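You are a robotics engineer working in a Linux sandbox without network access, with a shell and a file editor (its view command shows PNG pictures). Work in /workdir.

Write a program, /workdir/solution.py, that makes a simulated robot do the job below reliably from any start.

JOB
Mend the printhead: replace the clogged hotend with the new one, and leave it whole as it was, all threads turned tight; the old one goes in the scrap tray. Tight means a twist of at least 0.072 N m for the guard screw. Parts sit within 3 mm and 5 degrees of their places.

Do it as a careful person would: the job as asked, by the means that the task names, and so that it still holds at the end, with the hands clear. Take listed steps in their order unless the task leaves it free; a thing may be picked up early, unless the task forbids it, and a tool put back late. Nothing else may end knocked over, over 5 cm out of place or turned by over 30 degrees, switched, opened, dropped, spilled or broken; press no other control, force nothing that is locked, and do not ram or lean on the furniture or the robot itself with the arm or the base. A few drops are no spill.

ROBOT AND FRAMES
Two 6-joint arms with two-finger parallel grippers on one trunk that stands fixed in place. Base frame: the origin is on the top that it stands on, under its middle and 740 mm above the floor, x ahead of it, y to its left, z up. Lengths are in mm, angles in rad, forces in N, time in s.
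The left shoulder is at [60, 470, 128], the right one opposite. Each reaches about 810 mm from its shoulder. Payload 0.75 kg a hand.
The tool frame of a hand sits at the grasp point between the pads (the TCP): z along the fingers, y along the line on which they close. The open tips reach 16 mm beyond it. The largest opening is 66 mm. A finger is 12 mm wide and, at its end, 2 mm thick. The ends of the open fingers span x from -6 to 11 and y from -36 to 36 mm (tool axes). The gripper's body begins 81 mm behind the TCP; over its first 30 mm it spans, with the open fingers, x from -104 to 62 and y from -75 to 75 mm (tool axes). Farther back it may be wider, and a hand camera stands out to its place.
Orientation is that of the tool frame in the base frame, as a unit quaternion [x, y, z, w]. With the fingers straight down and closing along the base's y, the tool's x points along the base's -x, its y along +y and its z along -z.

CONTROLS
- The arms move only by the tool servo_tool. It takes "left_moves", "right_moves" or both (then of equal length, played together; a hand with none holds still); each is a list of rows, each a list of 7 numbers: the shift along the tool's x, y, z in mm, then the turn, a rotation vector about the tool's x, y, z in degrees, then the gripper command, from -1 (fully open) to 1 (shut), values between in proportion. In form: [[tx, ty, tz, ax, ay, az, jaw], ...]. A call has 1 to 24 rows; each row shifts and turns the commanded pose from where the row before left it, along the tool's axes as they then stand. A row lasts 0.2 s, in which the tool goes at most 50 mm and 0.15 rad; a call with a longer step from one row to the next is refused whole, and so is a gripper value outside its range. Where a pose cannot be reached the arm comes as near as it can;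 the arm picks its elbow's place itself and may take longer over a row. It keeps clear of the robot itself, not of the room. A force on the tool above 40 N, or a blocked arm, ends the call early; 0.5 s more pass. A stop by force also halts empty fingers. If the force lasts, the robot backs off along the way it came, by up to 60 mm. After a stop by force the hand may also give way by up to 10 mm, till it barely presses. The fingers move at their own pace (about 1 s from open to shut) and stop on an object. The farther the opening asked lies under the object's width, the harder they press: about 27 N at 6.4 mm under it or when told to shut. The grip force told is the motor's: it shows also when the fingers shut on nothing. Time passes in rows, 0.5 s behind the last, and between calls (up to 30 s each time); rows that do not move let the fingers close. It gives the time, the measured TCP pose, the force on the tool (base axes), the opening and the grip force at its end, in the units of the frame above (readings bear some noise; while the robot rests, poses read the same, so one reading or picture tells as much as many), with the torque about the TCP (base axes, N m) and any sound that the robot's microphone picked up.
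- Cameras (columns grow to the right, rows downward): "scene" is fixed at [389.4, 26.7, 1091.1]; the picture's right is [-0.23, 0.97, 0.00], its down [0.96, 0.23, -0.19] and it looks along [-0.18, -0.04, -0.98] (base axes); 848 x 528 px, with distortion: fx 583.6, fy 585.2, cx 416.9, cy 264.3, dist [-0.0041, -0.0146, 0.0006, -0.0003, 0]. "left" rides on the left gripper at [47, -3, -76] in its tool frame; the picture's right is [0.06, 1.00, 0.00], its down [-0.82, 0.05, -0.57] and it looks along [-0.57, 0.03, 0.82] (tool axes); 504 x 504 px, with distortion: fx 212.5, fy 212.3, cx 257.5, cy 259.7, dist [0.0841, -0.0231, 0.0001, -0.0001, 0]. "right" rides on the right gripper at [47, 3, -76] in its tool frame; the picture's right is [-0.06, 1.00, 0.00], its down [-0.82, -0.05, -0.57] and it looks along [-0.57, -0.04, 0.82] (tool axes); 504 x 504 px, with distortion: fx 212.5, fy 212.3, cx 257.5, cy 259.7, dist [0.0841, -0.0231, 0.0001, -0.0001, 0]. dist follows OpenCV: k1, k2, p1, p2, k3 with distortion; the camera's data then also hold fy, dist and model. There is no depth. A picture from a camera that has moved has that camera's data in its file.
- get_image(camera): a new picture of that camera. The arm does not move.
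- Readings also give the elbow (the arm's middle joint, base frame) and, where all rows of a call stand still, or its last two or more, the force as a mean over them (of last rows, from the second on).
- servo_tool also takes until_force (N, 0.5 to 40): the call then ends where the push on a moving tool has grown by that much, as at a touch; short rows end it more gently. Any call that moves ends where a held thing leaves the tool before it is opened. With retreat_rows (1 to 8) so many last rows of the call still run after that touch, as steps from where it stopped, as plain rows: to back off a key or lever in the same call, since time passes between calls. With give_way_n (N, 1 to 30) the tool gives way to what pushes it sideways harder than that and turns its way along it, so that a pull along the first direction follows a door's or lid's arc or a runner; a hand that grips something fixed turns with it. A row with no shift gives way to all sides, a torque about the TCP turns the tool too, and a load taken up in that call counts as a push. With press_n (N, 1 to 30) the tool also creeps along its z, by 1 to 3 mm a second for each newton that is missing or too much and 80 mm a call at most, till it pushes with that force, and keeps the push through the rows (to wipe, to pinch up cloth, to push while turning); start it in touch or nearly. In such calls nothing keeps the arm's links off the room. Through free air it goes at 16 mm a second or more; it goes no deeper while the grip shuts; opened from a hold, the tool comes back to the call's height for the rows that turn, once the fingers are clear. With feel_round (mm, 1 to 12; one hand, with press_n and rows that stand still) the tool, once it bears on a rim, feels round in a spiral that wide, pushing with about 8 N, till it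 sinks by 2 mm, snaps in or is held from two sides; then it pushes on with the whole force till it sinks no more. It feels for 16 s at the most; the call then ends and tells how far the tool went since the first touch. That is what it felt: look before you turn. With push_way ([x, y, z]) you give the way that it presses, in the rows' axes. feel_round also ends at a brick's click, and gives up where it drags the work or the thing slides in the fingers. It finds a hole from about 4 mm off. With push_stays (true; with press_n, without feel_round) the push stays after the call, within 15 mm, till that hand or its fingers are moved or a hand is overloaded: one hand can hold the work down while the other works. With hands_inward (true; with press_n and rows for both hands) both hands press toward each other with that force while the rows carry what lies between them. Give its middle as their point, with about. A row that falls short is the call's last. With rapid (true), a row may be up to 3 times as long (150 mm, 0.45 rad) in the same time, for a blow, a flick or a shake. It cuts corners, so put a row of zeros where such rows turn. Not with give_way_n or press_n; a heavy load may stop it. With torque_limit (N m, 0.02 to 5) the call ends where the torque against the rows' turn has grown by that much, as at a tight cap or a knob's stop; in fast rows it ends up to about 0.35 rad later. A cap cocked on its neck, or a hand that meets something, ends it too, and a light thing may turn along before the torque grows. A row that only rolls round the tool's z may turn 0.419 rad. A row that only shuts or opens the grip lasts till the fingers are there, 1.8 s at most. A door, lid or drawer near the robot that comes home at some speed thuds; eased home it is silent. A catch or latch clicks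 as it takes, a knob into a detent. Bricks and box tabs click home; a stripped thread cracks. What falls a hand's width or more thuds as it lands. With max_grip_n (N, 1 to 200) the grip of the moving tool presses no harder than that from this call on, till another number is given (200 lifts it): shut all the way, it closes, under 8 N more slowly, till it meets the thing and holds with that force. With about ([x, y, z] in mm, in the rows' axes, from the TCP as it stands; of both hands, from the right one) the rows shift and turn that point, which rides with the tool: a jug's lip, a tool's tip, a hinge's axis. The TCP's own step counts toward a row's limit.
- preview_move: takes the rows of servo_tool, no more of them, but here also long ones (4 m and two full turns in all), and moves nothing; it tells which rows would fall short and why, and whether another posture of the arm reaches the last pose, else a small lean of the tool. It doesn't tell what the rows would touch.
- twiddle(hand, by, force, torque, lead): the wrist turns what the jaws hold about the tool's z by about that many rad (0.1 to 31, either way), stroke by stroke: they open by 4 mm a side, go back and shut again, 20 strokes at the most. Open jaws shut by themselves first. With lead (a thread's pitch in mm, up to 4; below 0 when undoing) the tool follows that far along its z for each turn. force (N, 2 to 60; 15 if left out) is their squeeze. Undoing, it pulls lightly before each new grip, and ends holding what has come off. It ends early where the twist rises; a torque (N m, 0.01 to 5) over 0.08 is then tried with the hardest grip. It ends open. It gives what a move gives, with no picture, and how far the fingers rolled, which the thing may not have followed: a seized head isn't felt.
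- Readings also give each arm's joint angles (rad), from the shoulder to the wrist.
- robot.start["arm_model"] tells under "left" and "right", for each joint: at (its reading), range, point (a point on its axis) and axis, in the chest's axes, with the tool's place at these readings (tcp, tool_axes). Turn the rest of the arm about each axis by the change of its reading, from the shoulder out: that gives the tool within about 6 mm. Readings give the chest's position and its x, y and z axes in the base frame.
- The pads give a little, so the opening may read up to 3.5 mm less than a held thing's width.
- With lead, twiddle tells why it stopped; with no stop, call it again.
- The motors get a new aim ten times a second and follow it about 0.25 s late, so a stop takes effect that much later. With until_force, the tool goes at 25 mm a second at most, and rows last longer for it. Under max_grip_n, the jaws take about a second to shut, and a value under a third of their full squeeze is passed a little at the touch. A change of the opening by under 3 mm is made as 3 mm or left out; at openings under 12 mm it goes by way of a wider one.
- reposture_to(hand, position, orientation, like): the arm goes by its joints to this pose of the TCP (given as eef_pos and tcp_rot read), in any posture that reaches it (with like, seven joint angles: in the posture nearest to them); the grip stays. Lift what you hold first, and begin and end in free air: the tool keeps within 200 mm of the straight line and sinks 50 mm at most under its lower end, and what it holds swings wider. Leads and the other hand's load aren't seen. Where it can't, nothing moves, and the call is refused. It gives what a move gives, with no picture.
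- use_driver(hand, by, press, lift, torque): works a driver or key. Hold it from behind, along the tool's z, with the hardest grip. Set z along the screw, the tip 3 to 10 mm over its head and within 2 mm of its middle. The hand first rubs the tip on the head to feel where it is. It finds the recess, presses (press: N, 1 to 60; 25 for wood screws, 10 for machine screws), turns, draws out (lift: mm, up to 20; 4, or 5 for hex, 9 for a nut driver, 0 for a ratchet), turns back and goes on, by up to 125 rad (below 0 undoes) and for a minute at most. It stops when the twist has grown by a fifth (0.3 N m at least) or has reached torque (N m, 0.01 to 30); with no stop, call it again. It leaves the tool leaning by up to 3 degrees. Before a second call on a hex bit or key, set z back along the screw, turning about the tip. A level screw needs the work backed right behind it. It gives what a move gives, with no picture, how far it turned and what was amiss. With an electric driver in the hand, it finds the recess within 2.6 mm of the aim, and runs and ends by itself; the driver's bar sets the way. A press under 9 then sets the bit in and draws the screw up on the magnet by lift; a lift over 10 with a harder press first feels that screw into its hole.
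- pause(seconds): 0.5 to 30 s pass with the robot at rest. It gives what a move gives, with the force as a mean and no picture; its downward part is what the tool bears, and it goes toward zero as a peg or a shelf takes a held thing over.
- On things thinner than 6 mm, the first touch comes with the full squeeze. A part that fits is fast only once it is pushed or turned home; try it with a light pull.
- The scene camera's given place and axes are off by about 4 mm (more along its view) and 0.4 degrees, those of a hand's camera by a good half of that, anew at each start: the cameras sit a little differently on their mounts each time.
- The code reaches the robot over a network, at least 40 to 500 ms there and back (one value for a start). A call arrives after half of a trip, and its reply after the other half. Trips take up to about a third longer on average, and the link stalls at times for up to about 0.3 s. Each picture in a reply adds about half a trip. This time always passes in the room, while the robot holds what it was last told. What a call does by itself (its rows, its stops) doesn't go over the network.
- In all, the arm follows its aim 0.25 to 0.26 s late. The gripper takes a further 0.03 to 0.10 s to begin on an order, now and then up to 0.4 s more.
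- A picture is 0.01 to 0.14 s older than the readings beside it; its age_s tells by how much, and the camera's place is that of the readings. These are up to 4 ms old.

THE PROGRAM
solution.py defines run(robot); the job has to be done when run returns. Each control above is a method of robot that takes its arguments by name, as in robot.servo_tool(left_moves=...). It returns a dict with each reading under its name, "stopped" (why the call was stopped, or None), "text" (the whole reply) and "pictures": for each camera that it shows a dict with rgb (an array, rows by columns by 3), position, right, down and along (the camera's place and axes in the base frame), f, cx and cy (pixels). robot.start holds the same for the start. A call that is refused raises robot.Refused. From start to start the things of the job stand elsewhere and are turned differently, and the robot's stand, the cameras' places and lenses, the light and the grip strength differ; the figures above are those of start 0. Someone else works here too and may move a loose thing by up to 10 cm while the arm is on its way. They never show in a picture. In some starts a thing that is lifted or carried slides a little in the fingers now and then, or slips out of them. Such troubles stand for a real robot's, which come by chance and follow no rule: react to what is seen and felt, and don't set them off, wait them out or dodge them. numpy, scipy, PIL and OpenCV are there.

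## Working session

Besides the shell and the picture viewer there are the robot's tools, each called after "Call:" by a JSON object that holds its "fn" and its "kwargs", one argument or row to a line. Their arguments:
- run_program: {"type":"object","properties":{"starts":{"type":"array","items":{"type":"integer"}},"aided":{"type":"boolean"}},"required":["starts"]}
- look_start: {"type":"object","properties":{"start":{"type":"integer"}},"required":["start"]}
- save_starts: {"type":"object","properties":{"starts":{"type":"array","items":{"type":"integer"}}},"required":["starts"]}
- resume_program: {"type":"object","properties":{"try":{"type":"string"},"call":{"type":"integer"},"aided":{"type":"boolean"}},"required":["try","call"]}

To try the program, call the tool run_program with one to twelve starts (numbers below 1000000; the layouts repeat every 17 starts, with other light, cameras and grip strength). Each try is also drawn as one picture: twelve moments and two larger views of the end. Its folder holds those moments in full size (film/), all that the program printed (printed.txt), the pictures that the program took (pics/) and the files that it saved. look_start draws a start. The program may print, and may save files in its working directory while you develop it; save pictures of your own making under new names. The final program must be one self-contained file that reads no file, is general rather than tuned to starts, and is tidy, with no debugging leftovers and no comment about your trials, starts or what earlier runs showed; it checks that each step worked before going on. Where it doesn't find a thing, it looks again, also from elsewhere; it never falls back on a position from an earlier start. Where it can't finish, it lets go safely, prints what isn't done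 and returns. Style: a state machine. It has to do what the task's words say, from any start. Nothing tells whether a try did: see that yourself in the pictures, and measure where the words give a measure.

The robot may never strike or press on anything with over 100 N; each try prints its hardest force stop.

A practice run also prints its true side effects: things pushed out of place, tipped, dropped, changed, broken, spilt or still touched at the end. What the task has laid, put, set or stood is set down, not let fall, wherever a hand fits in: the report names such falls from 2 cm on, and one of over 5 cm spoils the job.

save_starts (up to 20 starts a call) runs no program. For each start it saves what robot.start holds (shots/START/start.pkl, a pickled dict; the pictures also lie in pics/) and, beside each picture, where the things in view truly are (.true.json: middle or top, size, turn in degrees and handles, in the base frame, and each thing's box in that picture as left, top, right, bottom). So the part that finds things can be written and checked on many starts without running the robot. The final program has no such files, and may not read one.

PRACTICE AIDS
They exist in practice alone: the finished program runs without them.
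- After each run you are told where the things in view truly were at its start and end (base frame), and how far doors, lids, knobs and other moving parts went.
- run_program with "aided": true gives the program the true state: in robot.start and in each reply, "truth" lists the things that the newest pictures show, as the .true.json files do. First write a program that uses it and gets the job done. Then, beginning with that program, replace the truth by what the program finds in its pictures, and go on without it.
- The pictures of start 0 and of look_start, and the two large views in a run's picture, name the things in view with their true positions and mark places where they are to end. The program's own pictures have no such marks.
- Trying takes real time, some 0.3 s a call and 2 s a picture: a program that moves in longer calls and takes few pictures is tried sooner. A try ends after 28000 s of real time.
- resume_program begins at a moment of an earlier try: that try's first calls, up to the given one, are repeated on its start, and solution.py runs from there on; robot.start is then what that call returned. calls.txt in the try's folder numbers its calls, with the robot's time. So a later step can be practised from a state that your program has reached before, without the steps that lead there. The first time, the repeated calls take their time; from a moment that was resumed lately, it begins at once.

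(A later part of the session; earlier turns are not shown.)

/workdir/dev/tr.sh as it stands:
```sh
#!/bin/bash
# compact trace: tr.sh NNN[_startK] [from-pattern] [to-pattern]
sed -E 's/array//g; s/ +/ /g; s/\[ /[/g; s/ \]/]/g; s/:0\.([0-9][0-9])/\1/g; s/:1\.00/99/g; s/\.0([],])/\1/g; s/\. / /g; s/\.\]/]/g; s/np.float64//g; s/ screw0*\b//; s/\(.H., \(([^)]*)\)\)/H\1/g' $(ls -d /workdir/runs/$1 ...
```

View /tmp/a.png

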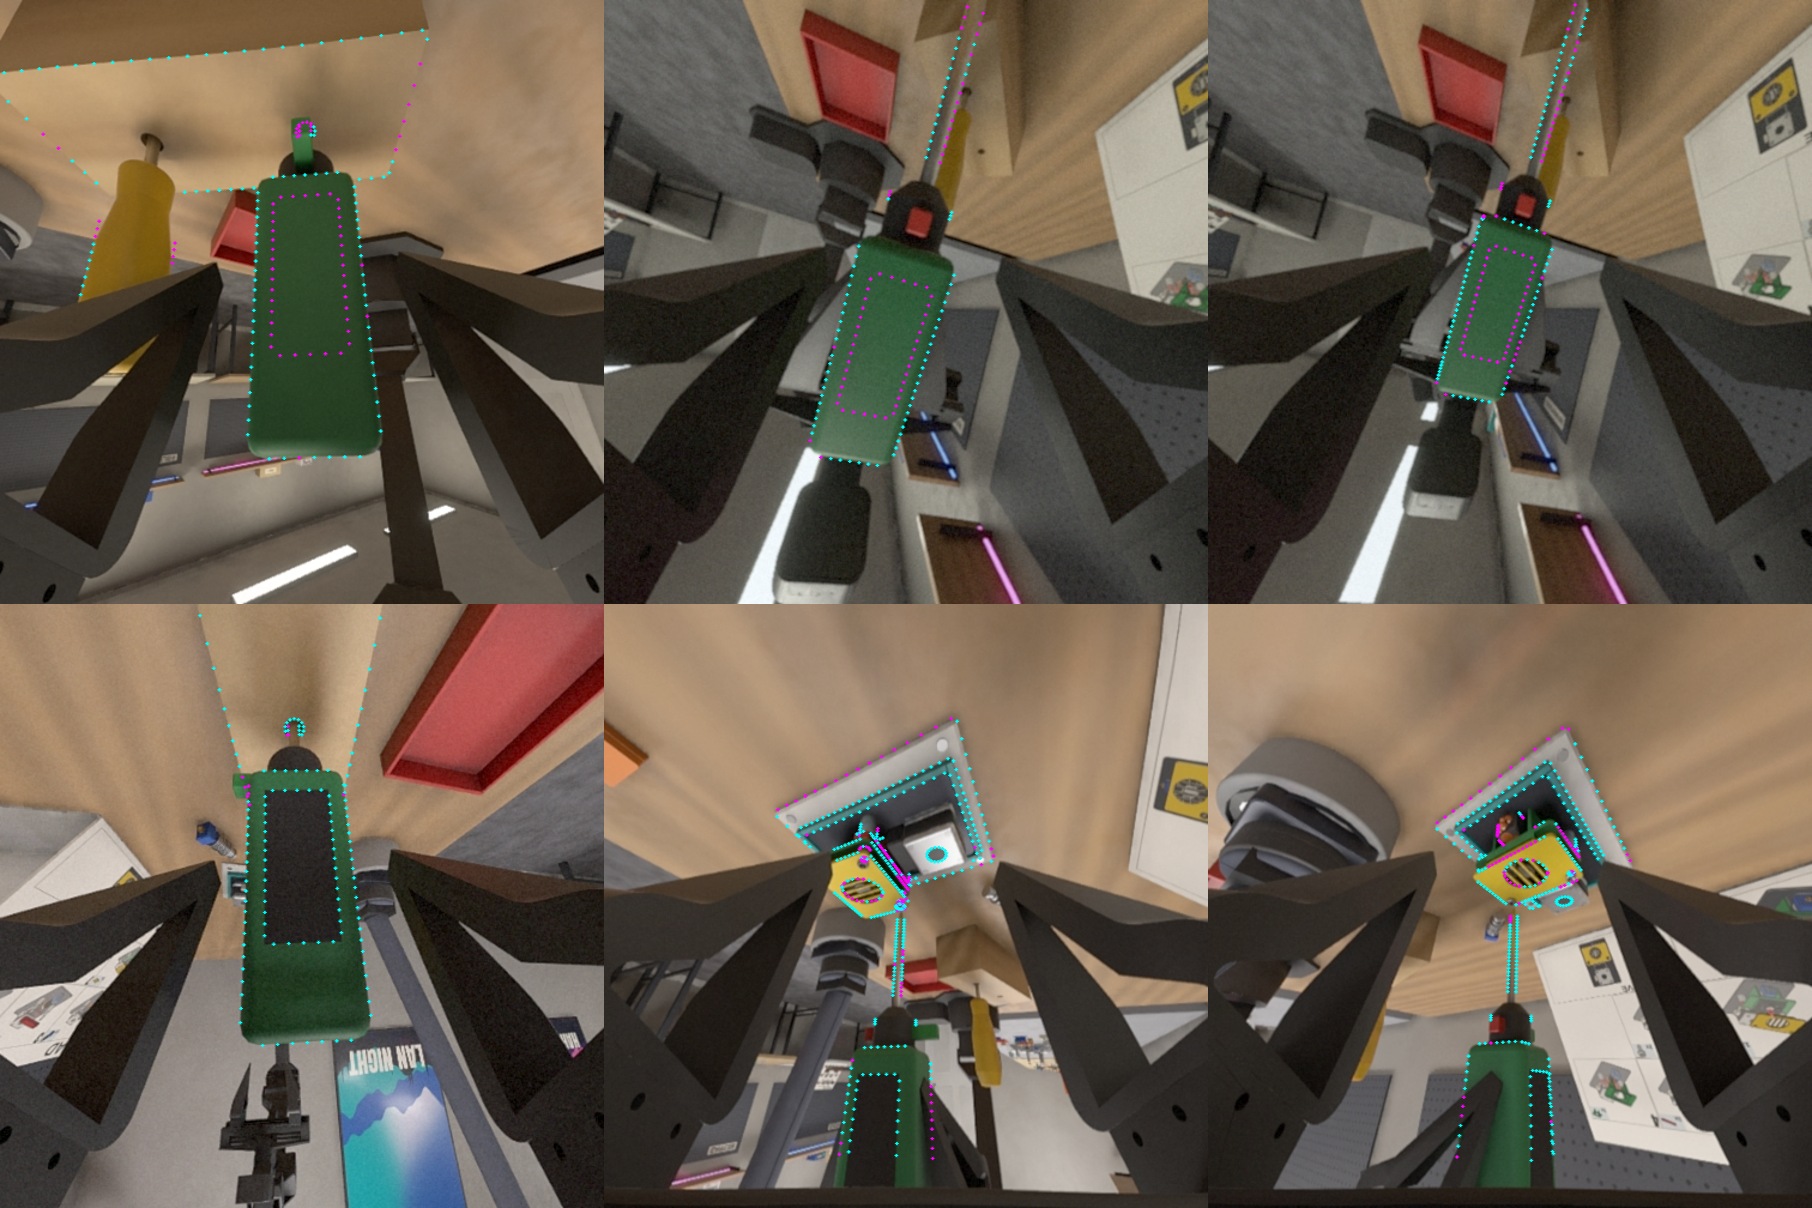

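```bash
cd /workdir && dev/tr.sh 079_start27 | grep -E 'spot (tool|elec)|##|stow' | cut -c1-170 | head -16; dev/tr.sh 079_start27 | grep -B8 -m1 'no clear way' | cut -c1-170; sed -n 1,342p src/20_vision.py
```

```text
[12] spot tool block (([254., -206]), 37) est[228.4 -172 35] true[225 -178 35] y-53.4/-54.0 t0.0/0
[12] spot electric driver (([232., -176]), -51) est[232.4 -175.5 6] true[250 -212 6] y-141.2/None t0.0/[0, 0.01, 1]
[48] spot tool block (([248., -209]), 37) est[222.6 -174.6 35] true[225 -178 35] y-53.3/-54.0 t0.0/0
[48] spot electric driver (([243., -204]), -55) 
[52] spot electric driver False 
[86] ## Trouble: the driver's bar did not switch
[94] spot tool block (([247., -209]), 36) est[221.9 -174.8 35.9] true[225 -178 35] y-53.6/-54.0 t0.5/0
[104] ## Trouble: the near camera does not show the driver
[113] spot tool block (([247., -209]), 36) est[221.9 -174.8 35.9] true[225 -178 35] y-53.6/-54.0 t0.5/0
=== stow_driver call 247 t=339
[247] ## Trouble: the right hand has no clear way
[255] spot tool block (([247., -209]), 36) est[221.9 -174.8 35.9] true[225 -178 35] y-53.6/-54.0 t0.5/0
=== stow_driver call 255 t=347
[255] ## Trouble: the right hand has no clear way
[263] spot tool block (([247., -209]), 36) est[221.9 -174.8 35.9] true[225 -178 35] y-53.6/-54.0 t0.5/0
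=== stow_driver call 263 t=354
[231] obs r - drive35 est[171.1 25.8 157.7] true[172 24 157] y-90.1/None t14.5/[0, -0.25, 0.97]
[231] obs r - drive32 est[171.1 25.8 157.7] true[172 24 157] y-90.1/None t14.5/[0, -0.25, 0.97]
[234] obs l - drive47 est[171.2 25 155.6] true[172 23 155] y-90.7/None t13.7/[0, -0.25, 0.97]
[237] obs l - drive45 est[171.6 25.1 154.9] true[172 23 155] y-90.8/None t14.1/[0, -0.25, 0.97]
[244] obs l - drive53 est[169.9 24.2 154.2] true[171 24 154] y-90.8/None t13.4/[0.01, -0.25, 0.97]
[247] obs r - drive38 est[170.2 24.3 153.7] true[172 24 153] y-90.8/None t13.4/[0.01, -0.25, 0.97]
[247] obs r - drive36 est[170.2 24.3 153.7] true[172 24 153] y-90.8/None t13.4/[0.01, -0.25, 0.97]
=== stow_driver call 247 t=339
[247] ## Trouble: the right hand has no clear way


# --------------------------------------------------------------------------- pictures and outlines
# A colour is a weighting of log(r, g, b) that is higher on a thing than around it, so that
# neither the light's strength nor its cast matters.

TEAL = (-1.0, 0.5, 0.5)
YELLOW = (0.7, 0.3, -1.0)
GREEN = (-0.6, 1.0, -0.4)
RED = (1.0, -0.7, -0.3)
BLUE = (-0.7, -0.3, 1.0)
PURE_BLUE = (-0.2, -0.8, 1.0)
ORANGE = (1.0, -0.4, -0.6)
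PALE = (-0.7, 0.0, 1.0)
WHITE = (-0.2, 0.3, 0.9)
STEEL = (-0.7, -0.3, 1.0)
DARK = (-0.33, -0.33, -0.33)
BRIGHT = (0.33, 0.33, 0.33)
ANY = (0.0, 0.0, 0.0)


def sample(image, pixels):
    """The image's values at sub-pixel places."""
    shape = pixels.shape[:-1]
    grid = pixels.reshape(shape[0], -1, 2).astype(np.float32)
    values = cv2.remap(image, grid[..., 0], grid[..., 1], cv2.INTER_LINEAR, borderMode=cv2.BORDER_REPLICATE)
    return values.reshape(shape + image.shape[2:])


class Picture:
    """A picture with its lens, the camera's pose as best known, and the part that fingers hide."""

    def __init__(self, data):
        self.rgb = np.asarray(data["rgb"], np.float32)[..., :3]
        self.log = np.log(cv2.GaussianBlur(self.rgb, (0, 0), 0.8) + 8)
        axes = np.column_stack([data["right"], data["down"], data["along"]])
        self.camera = pose(data["position"], Rotation.from_matrix(axes).as_matrix())
        self.focal = np.array([data["f"], data.get("fy", data["f"])], float)
        self.centre = np.array([data["cx"], data["cy"]], float)
        self.dist = np.array(data.get("dist", np.zeros(5)), float)
        self.clear = np.zeros(self.rgb.shape[:2], np.float32)
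        self.clear[3:-3, 3:-3] = 1

    def project(self, points):
        """Pixels of points given in the camera's frame."""
        plane = points[..., :2] / np.maximum(points[..., 2:], 1e-3)
        x, y = plane[..., 0], plane[..., 1]
        r2 = np.minimum(x * x + y * y, 3.2)
        k1, k2, p1, p2, k3 = self.dist
        gain = 1 + r2 * (k1 + r2 * (k2 + r2 * k3))
        bent = [x * gain + 2 * p1 * x * y + p2 * (r2 + 2 * x * x), y * gain + p1 * (r2 + 2 * y * y) + 2 * p2 * x * y]
        return np.clip(np.stack(bent, -1) * self.focal + self.centre, -5000, 5000)

    def pixels(self, points):
        """Pixels of points given in the base frame."""
        return self.project(apply(inverse(self.camera), points))

    def rays(self, pixels):
        """Unit rays, in the base frame, through pixels."""
        lens = np.array([[self.focal[0], 0, self.centre[0]], [0, self.focal[1], self.centre[1]], [0, 0, 1]])
        plane = cv2.undistortPoints(np.asarray(pixels, float).reshape(-1, 1, 2), lens, self.dist).reshape(-1, 2)
        return unit(np.c_[plane, np.ones(len(plane))]) @ self.camera[:3, :3].T

    def on_level(self, pixels, height):
        """Where the rays through pixels meet a level plane."""
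        rays = self.rays(pixels)
        return self.camera[:3, 3] + rays * ((height - self.camera[2, 3]) / np.minimum(rays[:, 2:], -0.02))

    def shows(self, points):
        """Which points of the base frame lie in the picture, clear of the fingers."""
        return sample(self.clear, self.pixels(points)) > 0.99


def grid(*axes):
    return np.stack(np.meshgrid(*axes, indexing="ij"), -1).reshape(-1, len(axes))


def rectangle(x0, x1, y0, y1, step=5.0, margin=3.0):
    """Points round a rectangle, with their outward directions."""
    xs = np.linspace(x0 + margin, x1 - margin, max(2, int((x1 - x0 - 2 * margin) / step) + 1))
    ys = np.linspace(y0 + margin, y1 - margin, max(2, int((y1 - y0 - 2 * margin) / step) + 1))
    return np.array([(x1, y, 1, 0) for y in ys] + [(x0, y, -1, 0) for y in ys]
                    + [(x, y1, 0, 1) for x in xs] + [(x, y0, 0, -1) for x in xs], float)


def circle(x, y, radius, count=12):
    angles = (np.arange(count) + 0.5) * 2 * np.pi / count
    out = np.c_[np.cos(angles), np.sin(angles)]
    return np.c_[out * radius + (x, y), out]


def hole(ring):
    return ring * (1, 1, -1, -1)


def edges(points, outward, along, colour):
    """Rows of edge samples: point, direction off the thing, direction along the edge, colour."""
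    return np.hstack([np.broadcast_to(part, np.shape(points)) for part in (points, outward, along, colour)])


def outline(ring, low, high, eye, colour):
    """The outline of an upright prism as seen from eye; a foot or top given as None is left out."""
    facing = ((eye[:2] - ring[:, :2]) * ring[:, 2:]).sum(1) > 0
    height = np.where(facing, np.nan if low is None else low, np.nan if high is None else high)
    ring, height = ring[~np.isnan(height)], height[~np.isnan(height)]
    outward = np.c_[ring[:, 2:], np.zeros(len(ring))]
    return edges(np.c_[ring[:, :2], height], outward, np.cross(outward, Z), colour)


def silhouette(box, radius, eye, colour, step=4.0):
    """The outline, as seen from eye, of a box (x0, x1, y0, y1, z0, z1) whose edges are rounded."""
    core = np.reshape(box, (3, 2)) + (radius, -radius)
    rows = [np.zeros((0, 12))]
    for run, first, second in ((0, 1, 2), (1, 2, 0), (2, 0, 1)):
        low, high = core[run]
        count = int((high - low) / step)
        for a, b in ((0, 0), (0, 1), (1, 0), (1, 1)):
            out_a, out_b = np.eye(3)[first] * (2 * a - 1), np.eye(3)[second] * (2 * b - 1)
            points = np.zeros((count, 3))
            points[:, run] = low + (np.arange(count) + 0.5) * (high - low) / max(count, 1)
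            points[:, first], points[:, second] = core[first, a], core[second, b]
            normal = unit(np.cross(np.eye(3)[run], points - eye))
            normal *= np.where(normal @ (out_a + out_b) < 0, -1, 1)[:, None]
            on_rim = (normal @ out_a > -0.03) & (normal @ out_b > -0.03)
            rows.append(edges(points + radius * normal, normal, np.eye(3)[run], colour)[on_rim])
    return np.vstack(rows)


def cylinder(start, end, radius, eye, colour, step=3.0):
    """The two long sides of a rod's outline, as seen from eye."""
    way = np.subtract(end, start)
    points = np.linspace(start, end, max(2, int(norm(way) / step) + 1))
    side = unit(np.cross(way, points - eye))
    return np.vstack([edges(points + sign * radius * side, sign * side, unit(way), colour) for sign in (1, -1)])


class Shape:
    """A thing's look and bulk.

    edges(eye) gives its edge samples and boxes (x0, x1, y0, y1, z0, z1) its bulk. A search starts where
    its mark, a point, has the tint, and goes in steps of grain. skin lists (point, colour, least): there
    the thing has at least so much more of that colour than the table.
    """

    def __init__(self, edges_from, boxes=(), mark=(0, 0, 0), tint=BRIGHT, grain=4.0, skin=()):
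        self.edges, self.skin = edges_from, skin
        self.boxes = np.array(boxes, float).reshape(-1, 3, 2)
        self.mark, self.tint, self.grain = np.array(mark, float), tint, grain
        self.points = np.vstack([np.zeros((0, 3))] + [grid(*(np.linspace(a, b, int((b - a) / 19) + 2) for a, b in box))
                                                      for box in self.boxes])

    def hides(self, points, eye):
        if not len(self.boxes):
            return np.zeros(len(points), bool)
        way = unit(eye - points)
        way[np.abs(way) < 1e-6] = 1e-6
        cuts = (self.boxes[:, None] - points[None, :, :, None]) / way[None, :, :, None]
        enter, leave = cuts.min(3).max(2), cuts.max(3).min(2)
        return ((enter < leave) & (leave > 5.5) & (enter < np.linalg.norm(eye - points, axis=1))).any(0)

    def own_edges(self, eye):
        rows = np.vstack([np.zeros((0, 12))] + self.edges(eye))
        return rows[~self.hides(rows[:, :3], eye)]

    def distance(self, points):
        """How far points lie from the bulk; below 0 inside it."""
        beyond = np.maximum(self.boxes[:, None, :, 0] - points, points - self.boxes[:, None, :, 1])
        return (np.linalg.norm(np.maximum(beyond, 0), axis=2) + np.minimum(beyond.max(2), 0)).min(0)


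def visible_edges(picture, placed, blockers=()):
    """For (shape, pose in the camera's frame) pairs: the edge samples of each that the picture can show."""
    everything = [*placed, *blockers]
    eyes = [inverse(frame)[:3, 3] for _, frame in everything]
    found = []
    for index, (shape, frame) in enumerate(placed):
        rows = shape.own_edges(eyes[index])
        if len(rows):
            points = apply(frame, rows[:, :3])
            shown = (sample(picture.clear, picture.project(points)) > 0.99) & (points[:, 2] > 10)
            for other, (other_shape, other_frame) in enumerate(everything):
                if other != index:
                    shown &= ~other_shape.hides(apply(inverse(other_frame), points), eyes[other])
            rows = rows[shown]
        found.append(rows)
    return found


def find_steps(picture, frame, rows, reach):
    """Looks across each edge sample for its step of colour: gives places, normals and the steps' heights."""
    spot = picture.project(apply(frame, rows[:, :3]))
    along = unit(picture.project(apply(frame, rows[:, :3] + 0.1 * rows[:, 6:9])) - spot)
    outward = picture.project(apply(frame, rows[:, :3] + 0.1 * rows[:, 3:6])) - spot
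    normal = along[:, ::-1] * (-1, 1)
    normal *= np.where((normal * outward).sum(1, keepdims=True) < 0, -1, 1)
    offsets = np.arange(-reach - 2, reach + 2.01, 0.5)
    across = spot[:, None] + normal[:, None] * offsets[:, None]
    profile = sum(sample(picture.rgb, across + along[:, None] * k) for k in (-1, 0, 1)) / 3
    change = np.log((profile[:, 1:-7] + 8) / (profile[:, 7:-1] + 8))
    steps = np.where(rows[:, 9:].any(1, keepdims=True), (change * rows[:, None, 9:]).sum(2), np.abs(change).mean(2))
    every = np.arange(len(rows))
    best = (np.minimum(steps, 0.35) + 0.2 * steps - 0.06 * (offsets[4:-4] / reach) ** 2).argmax(1)
    height = steps[every, best]
    best += 4
    blend = (profile * unit(profile[every, best - 3] - profile[every, best + 3])[:, None]).sum(2)
    slope = blend[:, :-2] - blend[:, 2:]
    near = np.clip(best[:, None] - 1 + np.arange(-2, 3), 1, slope.shape[1] - 2)
    peak = near[every, slope[every[:, None], near].argmax(1)]
    before, at, after = (slope[every, peak + k] for k in (-1, 0, 1))
    offset = offsets[peak + 1] + 0.5 * np.clip(0.5 * (before - after) / np.minimum(before - 2 * at + after, -1e-3), -1, 1)
    return spot + normal * offset[:, None], normal, height


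class Fit:
    """Fits the unknowns of a scene to a picture's edges.

    scene(x) lists (shape, pose in the camera's frame); x is expected within sigma of zero.
    Afterwards shown and hits count, for each shape, the edge samples that are in view and that match;
    firm counts the faint ones among these for less.
    """

    def __init__(self, picture, scene, sigma, reaches=(5, 3, 2, 1.5), start=None, blockers=()):
        self.sigma, self.blockers = np.asarray(sigma, float), blockers
        self.x = np.zeros(len(sigma)) if start is None else np.array(start, float)
        for reach in reaches:
            self.refine(picture, scene, reach)
        self.share = self.hits / np.maximum(self.shown, 1)
        self.spread = np.sqrt(np.diag(self.covariance))

    def refine(self, picture, scene, reach):
        placed = scene(self.x)
        groups = visible_edges(picture, placed, self.blockers)
        self.shown = np.array([len(rows) for rows in groups])
        self.hits = self.firm = np.zeros(len(groups))
        self.covariance = np.diag(self.sigma ** 2)
        matches, heights = [], []
        for index, rows in enumerate(groups):
            if len(rows):
                spot, normal, height = find_steps(picture, placed[index][1], rows, reach)
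                found = height > 0.12
                if found.any():
                    matches.append((index, rows[found, :3], spot[found], normal[found]))
                    heights.append(height[found])
        if not matches:
            return

        def misses(x):
            frames = scene(x)
            return np.concatenate([((picture.project(apply(frames[index][1], points)) - spot) * normal).sum(1)
                                   for index, points, spot, normal in matches])

        miss = misses(self.x)
        nudges = np.diag(self.sigma * 1e-3)
        slopes = np.column_stack([misses(self.x + nudge) - miss for nudge in nudges]) * 1e3
        change, left = np.zeros(len(self.x)), miss
        for scale in np.geomspace(reach, max(0.35, reach / 6), 8):
            weight = 1 / (1 + (left / scale) ** 2) ** 2 / 0.6 ** 2
            information = slopes.T @ (slopes * weight[:, None]) + np.eye(len(self.x))
            change = -np.linalg.solve(information, slopes.T @ (weight * miss) + self.x / self.sigma)
            left = miss + slopes @ change
        self.x = self.x + change * self.sigma
        self.covariance = np.linalg.inv(information) * np.outer(self.sigma, self.sigma)
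        owner = np.concatenate([np.full(len(points), index) for index, points, _, _ in matches])
        close = np.abs(left) < 0.8
        self.hits = np.bincount(owner[close], minlength=len(groups))
        self.firm = np.bincount(owner[close], np.minimum(np.concatenate(heights)[close] / 0.45, 1), len(groups))


def contrast(picture, shape, frames, width):
    """How well the shape's colours stand out at each of some like poses (given in the camera's frame)."""
    frames = np.asarray(frames)
    rows = shape.own_edges(inverse(frames[0])[:3, 3])
    rows = rows[::1 + len(rows) // 120]
    turns, places = frames[:, :3, :3].transpose(0, 2, 1), frames[:, None, :3, 3]
    inner = picture.project((rows[:, :3] - width * rows[:, 3:6]) @ turns + places)
    outer = picture.project((rows[:, :3] + width * rows[:, 3:6]) @ turns + places)
    step = ((sample(picture.log, inner) - sample(picture.log, outer)) * rows[:, 9:]).sum(2)
    return (np.clip(step, -0.15, 0.4) * sample(picture.clear, inner) * sample(picture.clear, outer)).mean(1)


def scatter(picture, shape, frame_at, width):
    """Of the poses frame_at(x), x being six unknowns of about 1, the one where the shape stands out best."""
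    dice, best = np.random.default_rng(0), np.zeros(6)
    for spread in (1.3, 0.5, 0.17):
        tries = best + spread * np.vstack([np.zeros(6), dice.normal(size=(1200, 6))])
        scores = contrast(picture, shape, [frame_at(x) for x in tries], np.clip(width * spread, 1.3, 1.3 * shape.grain))
        best = tries[(scores - 0.0015 * (tries ** 2).sum(1)).argmax()]
    return best


def search(picture, shape, height=0.0, middle=(150, 0), span=(400, 480), blockers=()):
    """Looks for a thing that stands level within span of middle, and not behind the blockers (shape, pose).

    Gives (how sure, pose) pairs, the surest first.
    """
    xs, ys = (np.arange(-half, half, shape.grain) + at for at, half in zip(middle, span))
    cells = grid(xs, ys, [shape.mark[2] + height]).reshape(len(xs), len(ys), 3)
    to_camera = inverse(picture.camera)
    shown = picture.shows(cells) & (apply(to_camera, cells)[..., 2] > 30)
    if not shown.any():
        return []
    colours = sample(picture.log, picture.pixels(cells))
    warmth = colours @ ORANGE
    ground = np.median(colours[shown & (warmth >= np.median(warmth[shown]))], axis=0)
    tint = np.where(shown, (colours - ground) @ shape.tint, 0)
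    for blocker, frame in blockers:
        tinted, into = tint > 0.1, inverse(frame)
        tint[tinted] *= ~blocker.hides(apply(into, cells[tinted]), apply(into, picture.camera[:3, 3]))
    marked = cv2.dilate(np.uint8(tint > np.clip(0.45 * tint.max(), 0.12, 0.5)), np.ones((3, 3), np.uint8))
    patches = cv2.connectedComponents(marked)[1]
    radius = np.abs(shape.boxes[:, :2] - shape.mark[:2, None]).max()

    def skin_match(frames):
        """For each pose, how well the skin's colours are where they belong, from 0 to 1."""
        if not shape.skin:
            return np.ones(len(frames))
        points, wanted, least = map(np.array, zip(*shape.skin))
        points = points @ frames[:, :3, :3].transpose(0, 2, 1) + frames[:, None, :3, 3]
        more = ((sample(picture.log, picture.pixels(points)) - ground) * wanted).sum(2)
        return (np.clip(more / least, 0, 1) * picture.shows(points)).mean(1) ** 2

    guesses = []
    for patch in np.argsort(-np.bincount(patches.ravel(), np.maximum(tint, 0).ravel() ** 2)[1:])[:14] + 1:
        places = cells[patches == patch] * (1, 1, 0)
        places = places[np.argsort(-tint[patches == patch])[:700]]
        width = max(0.8 * shape.grain, 1.5 * norm(places.mean(0) - picture.camera[:3, 3]) / picture.focal[0])
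        for yaw in np.linspace(0, 2 * np.pi, 4 * int(1.2 * radius / shape.grain + 1), endpoint=False):
            frames = np.tile(flat(0, 0, yaw, height) @ shift(*-shape.mark[:2]), (len(places), 1, 1))
            frames[:, :3, 3] += places
            scores = contrast(picture, shape, to_camera @ frames, width) * skin_match(frames)
            guesses.append((scores.max(), frames[scores.argmax()]))
    found = []
    for _, frame in sorted(guesses, key=lambda guess: -guess[0])[:8]:
        def at(x):
            return frame @ about(shape.mark, from_twist(x))

        reach = max(3.0, 1.3 * shape.grain * picture.focal[0] / norm(frame[:3, 3] - picture.camera[:3, 3]))
        sigma = [shape.grain, shape.grain, 1.5, 0.02, 0.02, shape.grain / radius]
        fit = Fit(picture, lambda x: [(shape, to_camera @ at(x))], sigma, np.geomspace(reach, 1.5, 4))
        whole = len(shape.own_edges(apply(inverse(frame), picture.camera[:3, 3])))
        found.append((fit.firm[0] / max(fit.shown[0], 0.6 * whole, 1) * skin_match(at(fit.x)[None])[0], at(fit.x)))
    return sorted(found, key=lambda pair: -pair[0])
```

```bash
cd /workdir; wc src/*.py; ls dev
```

```text
    98    294   2341 src/10_geometry.py
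   342   2241  17646 src/20_vision.py
   165   1278   8960 src/30_shapes.py
   319   1987  16565 src/40_arm.py
   336   2041  16950 src/50_bench.py
   951   5383  48147 src/60_job.py
  2211  13224 110609 total
ba0.py
ba_f.py
base0.py
crop.py
dbg.py
dims.py
dry.py
drym.py
e1.py
e10.py
e11.py
e12.py
e13.py
e14.py
e15.py
e16.py
e17.py
e18.py
e19.py
e2.py
e20.py
e21.py
e22.py
e23.py
e24.py
e25.py
e26.py
e27.py
e28.py
e29.py
e3.py
e30.py
e31.py
e32.py
e33.py
e34.py
e35.py
e36.py
e37.py
e38.py
e39.py
e4.py
e40.py
e41.py
e42.py
e43.py
e44.py
e45.py
e5.py
e6.py
e7.py
e8.py
e9.py
ed.py
f_hot.py
harness.py
hs.py
ik.py
kin.py
lay.py
lg.py
mk.sh
old
plot.py
reobs.py
scal.py
slide.py
sn.py
srch.py
st.sh
tr.sh
vis0.py
why.py
x.py
```

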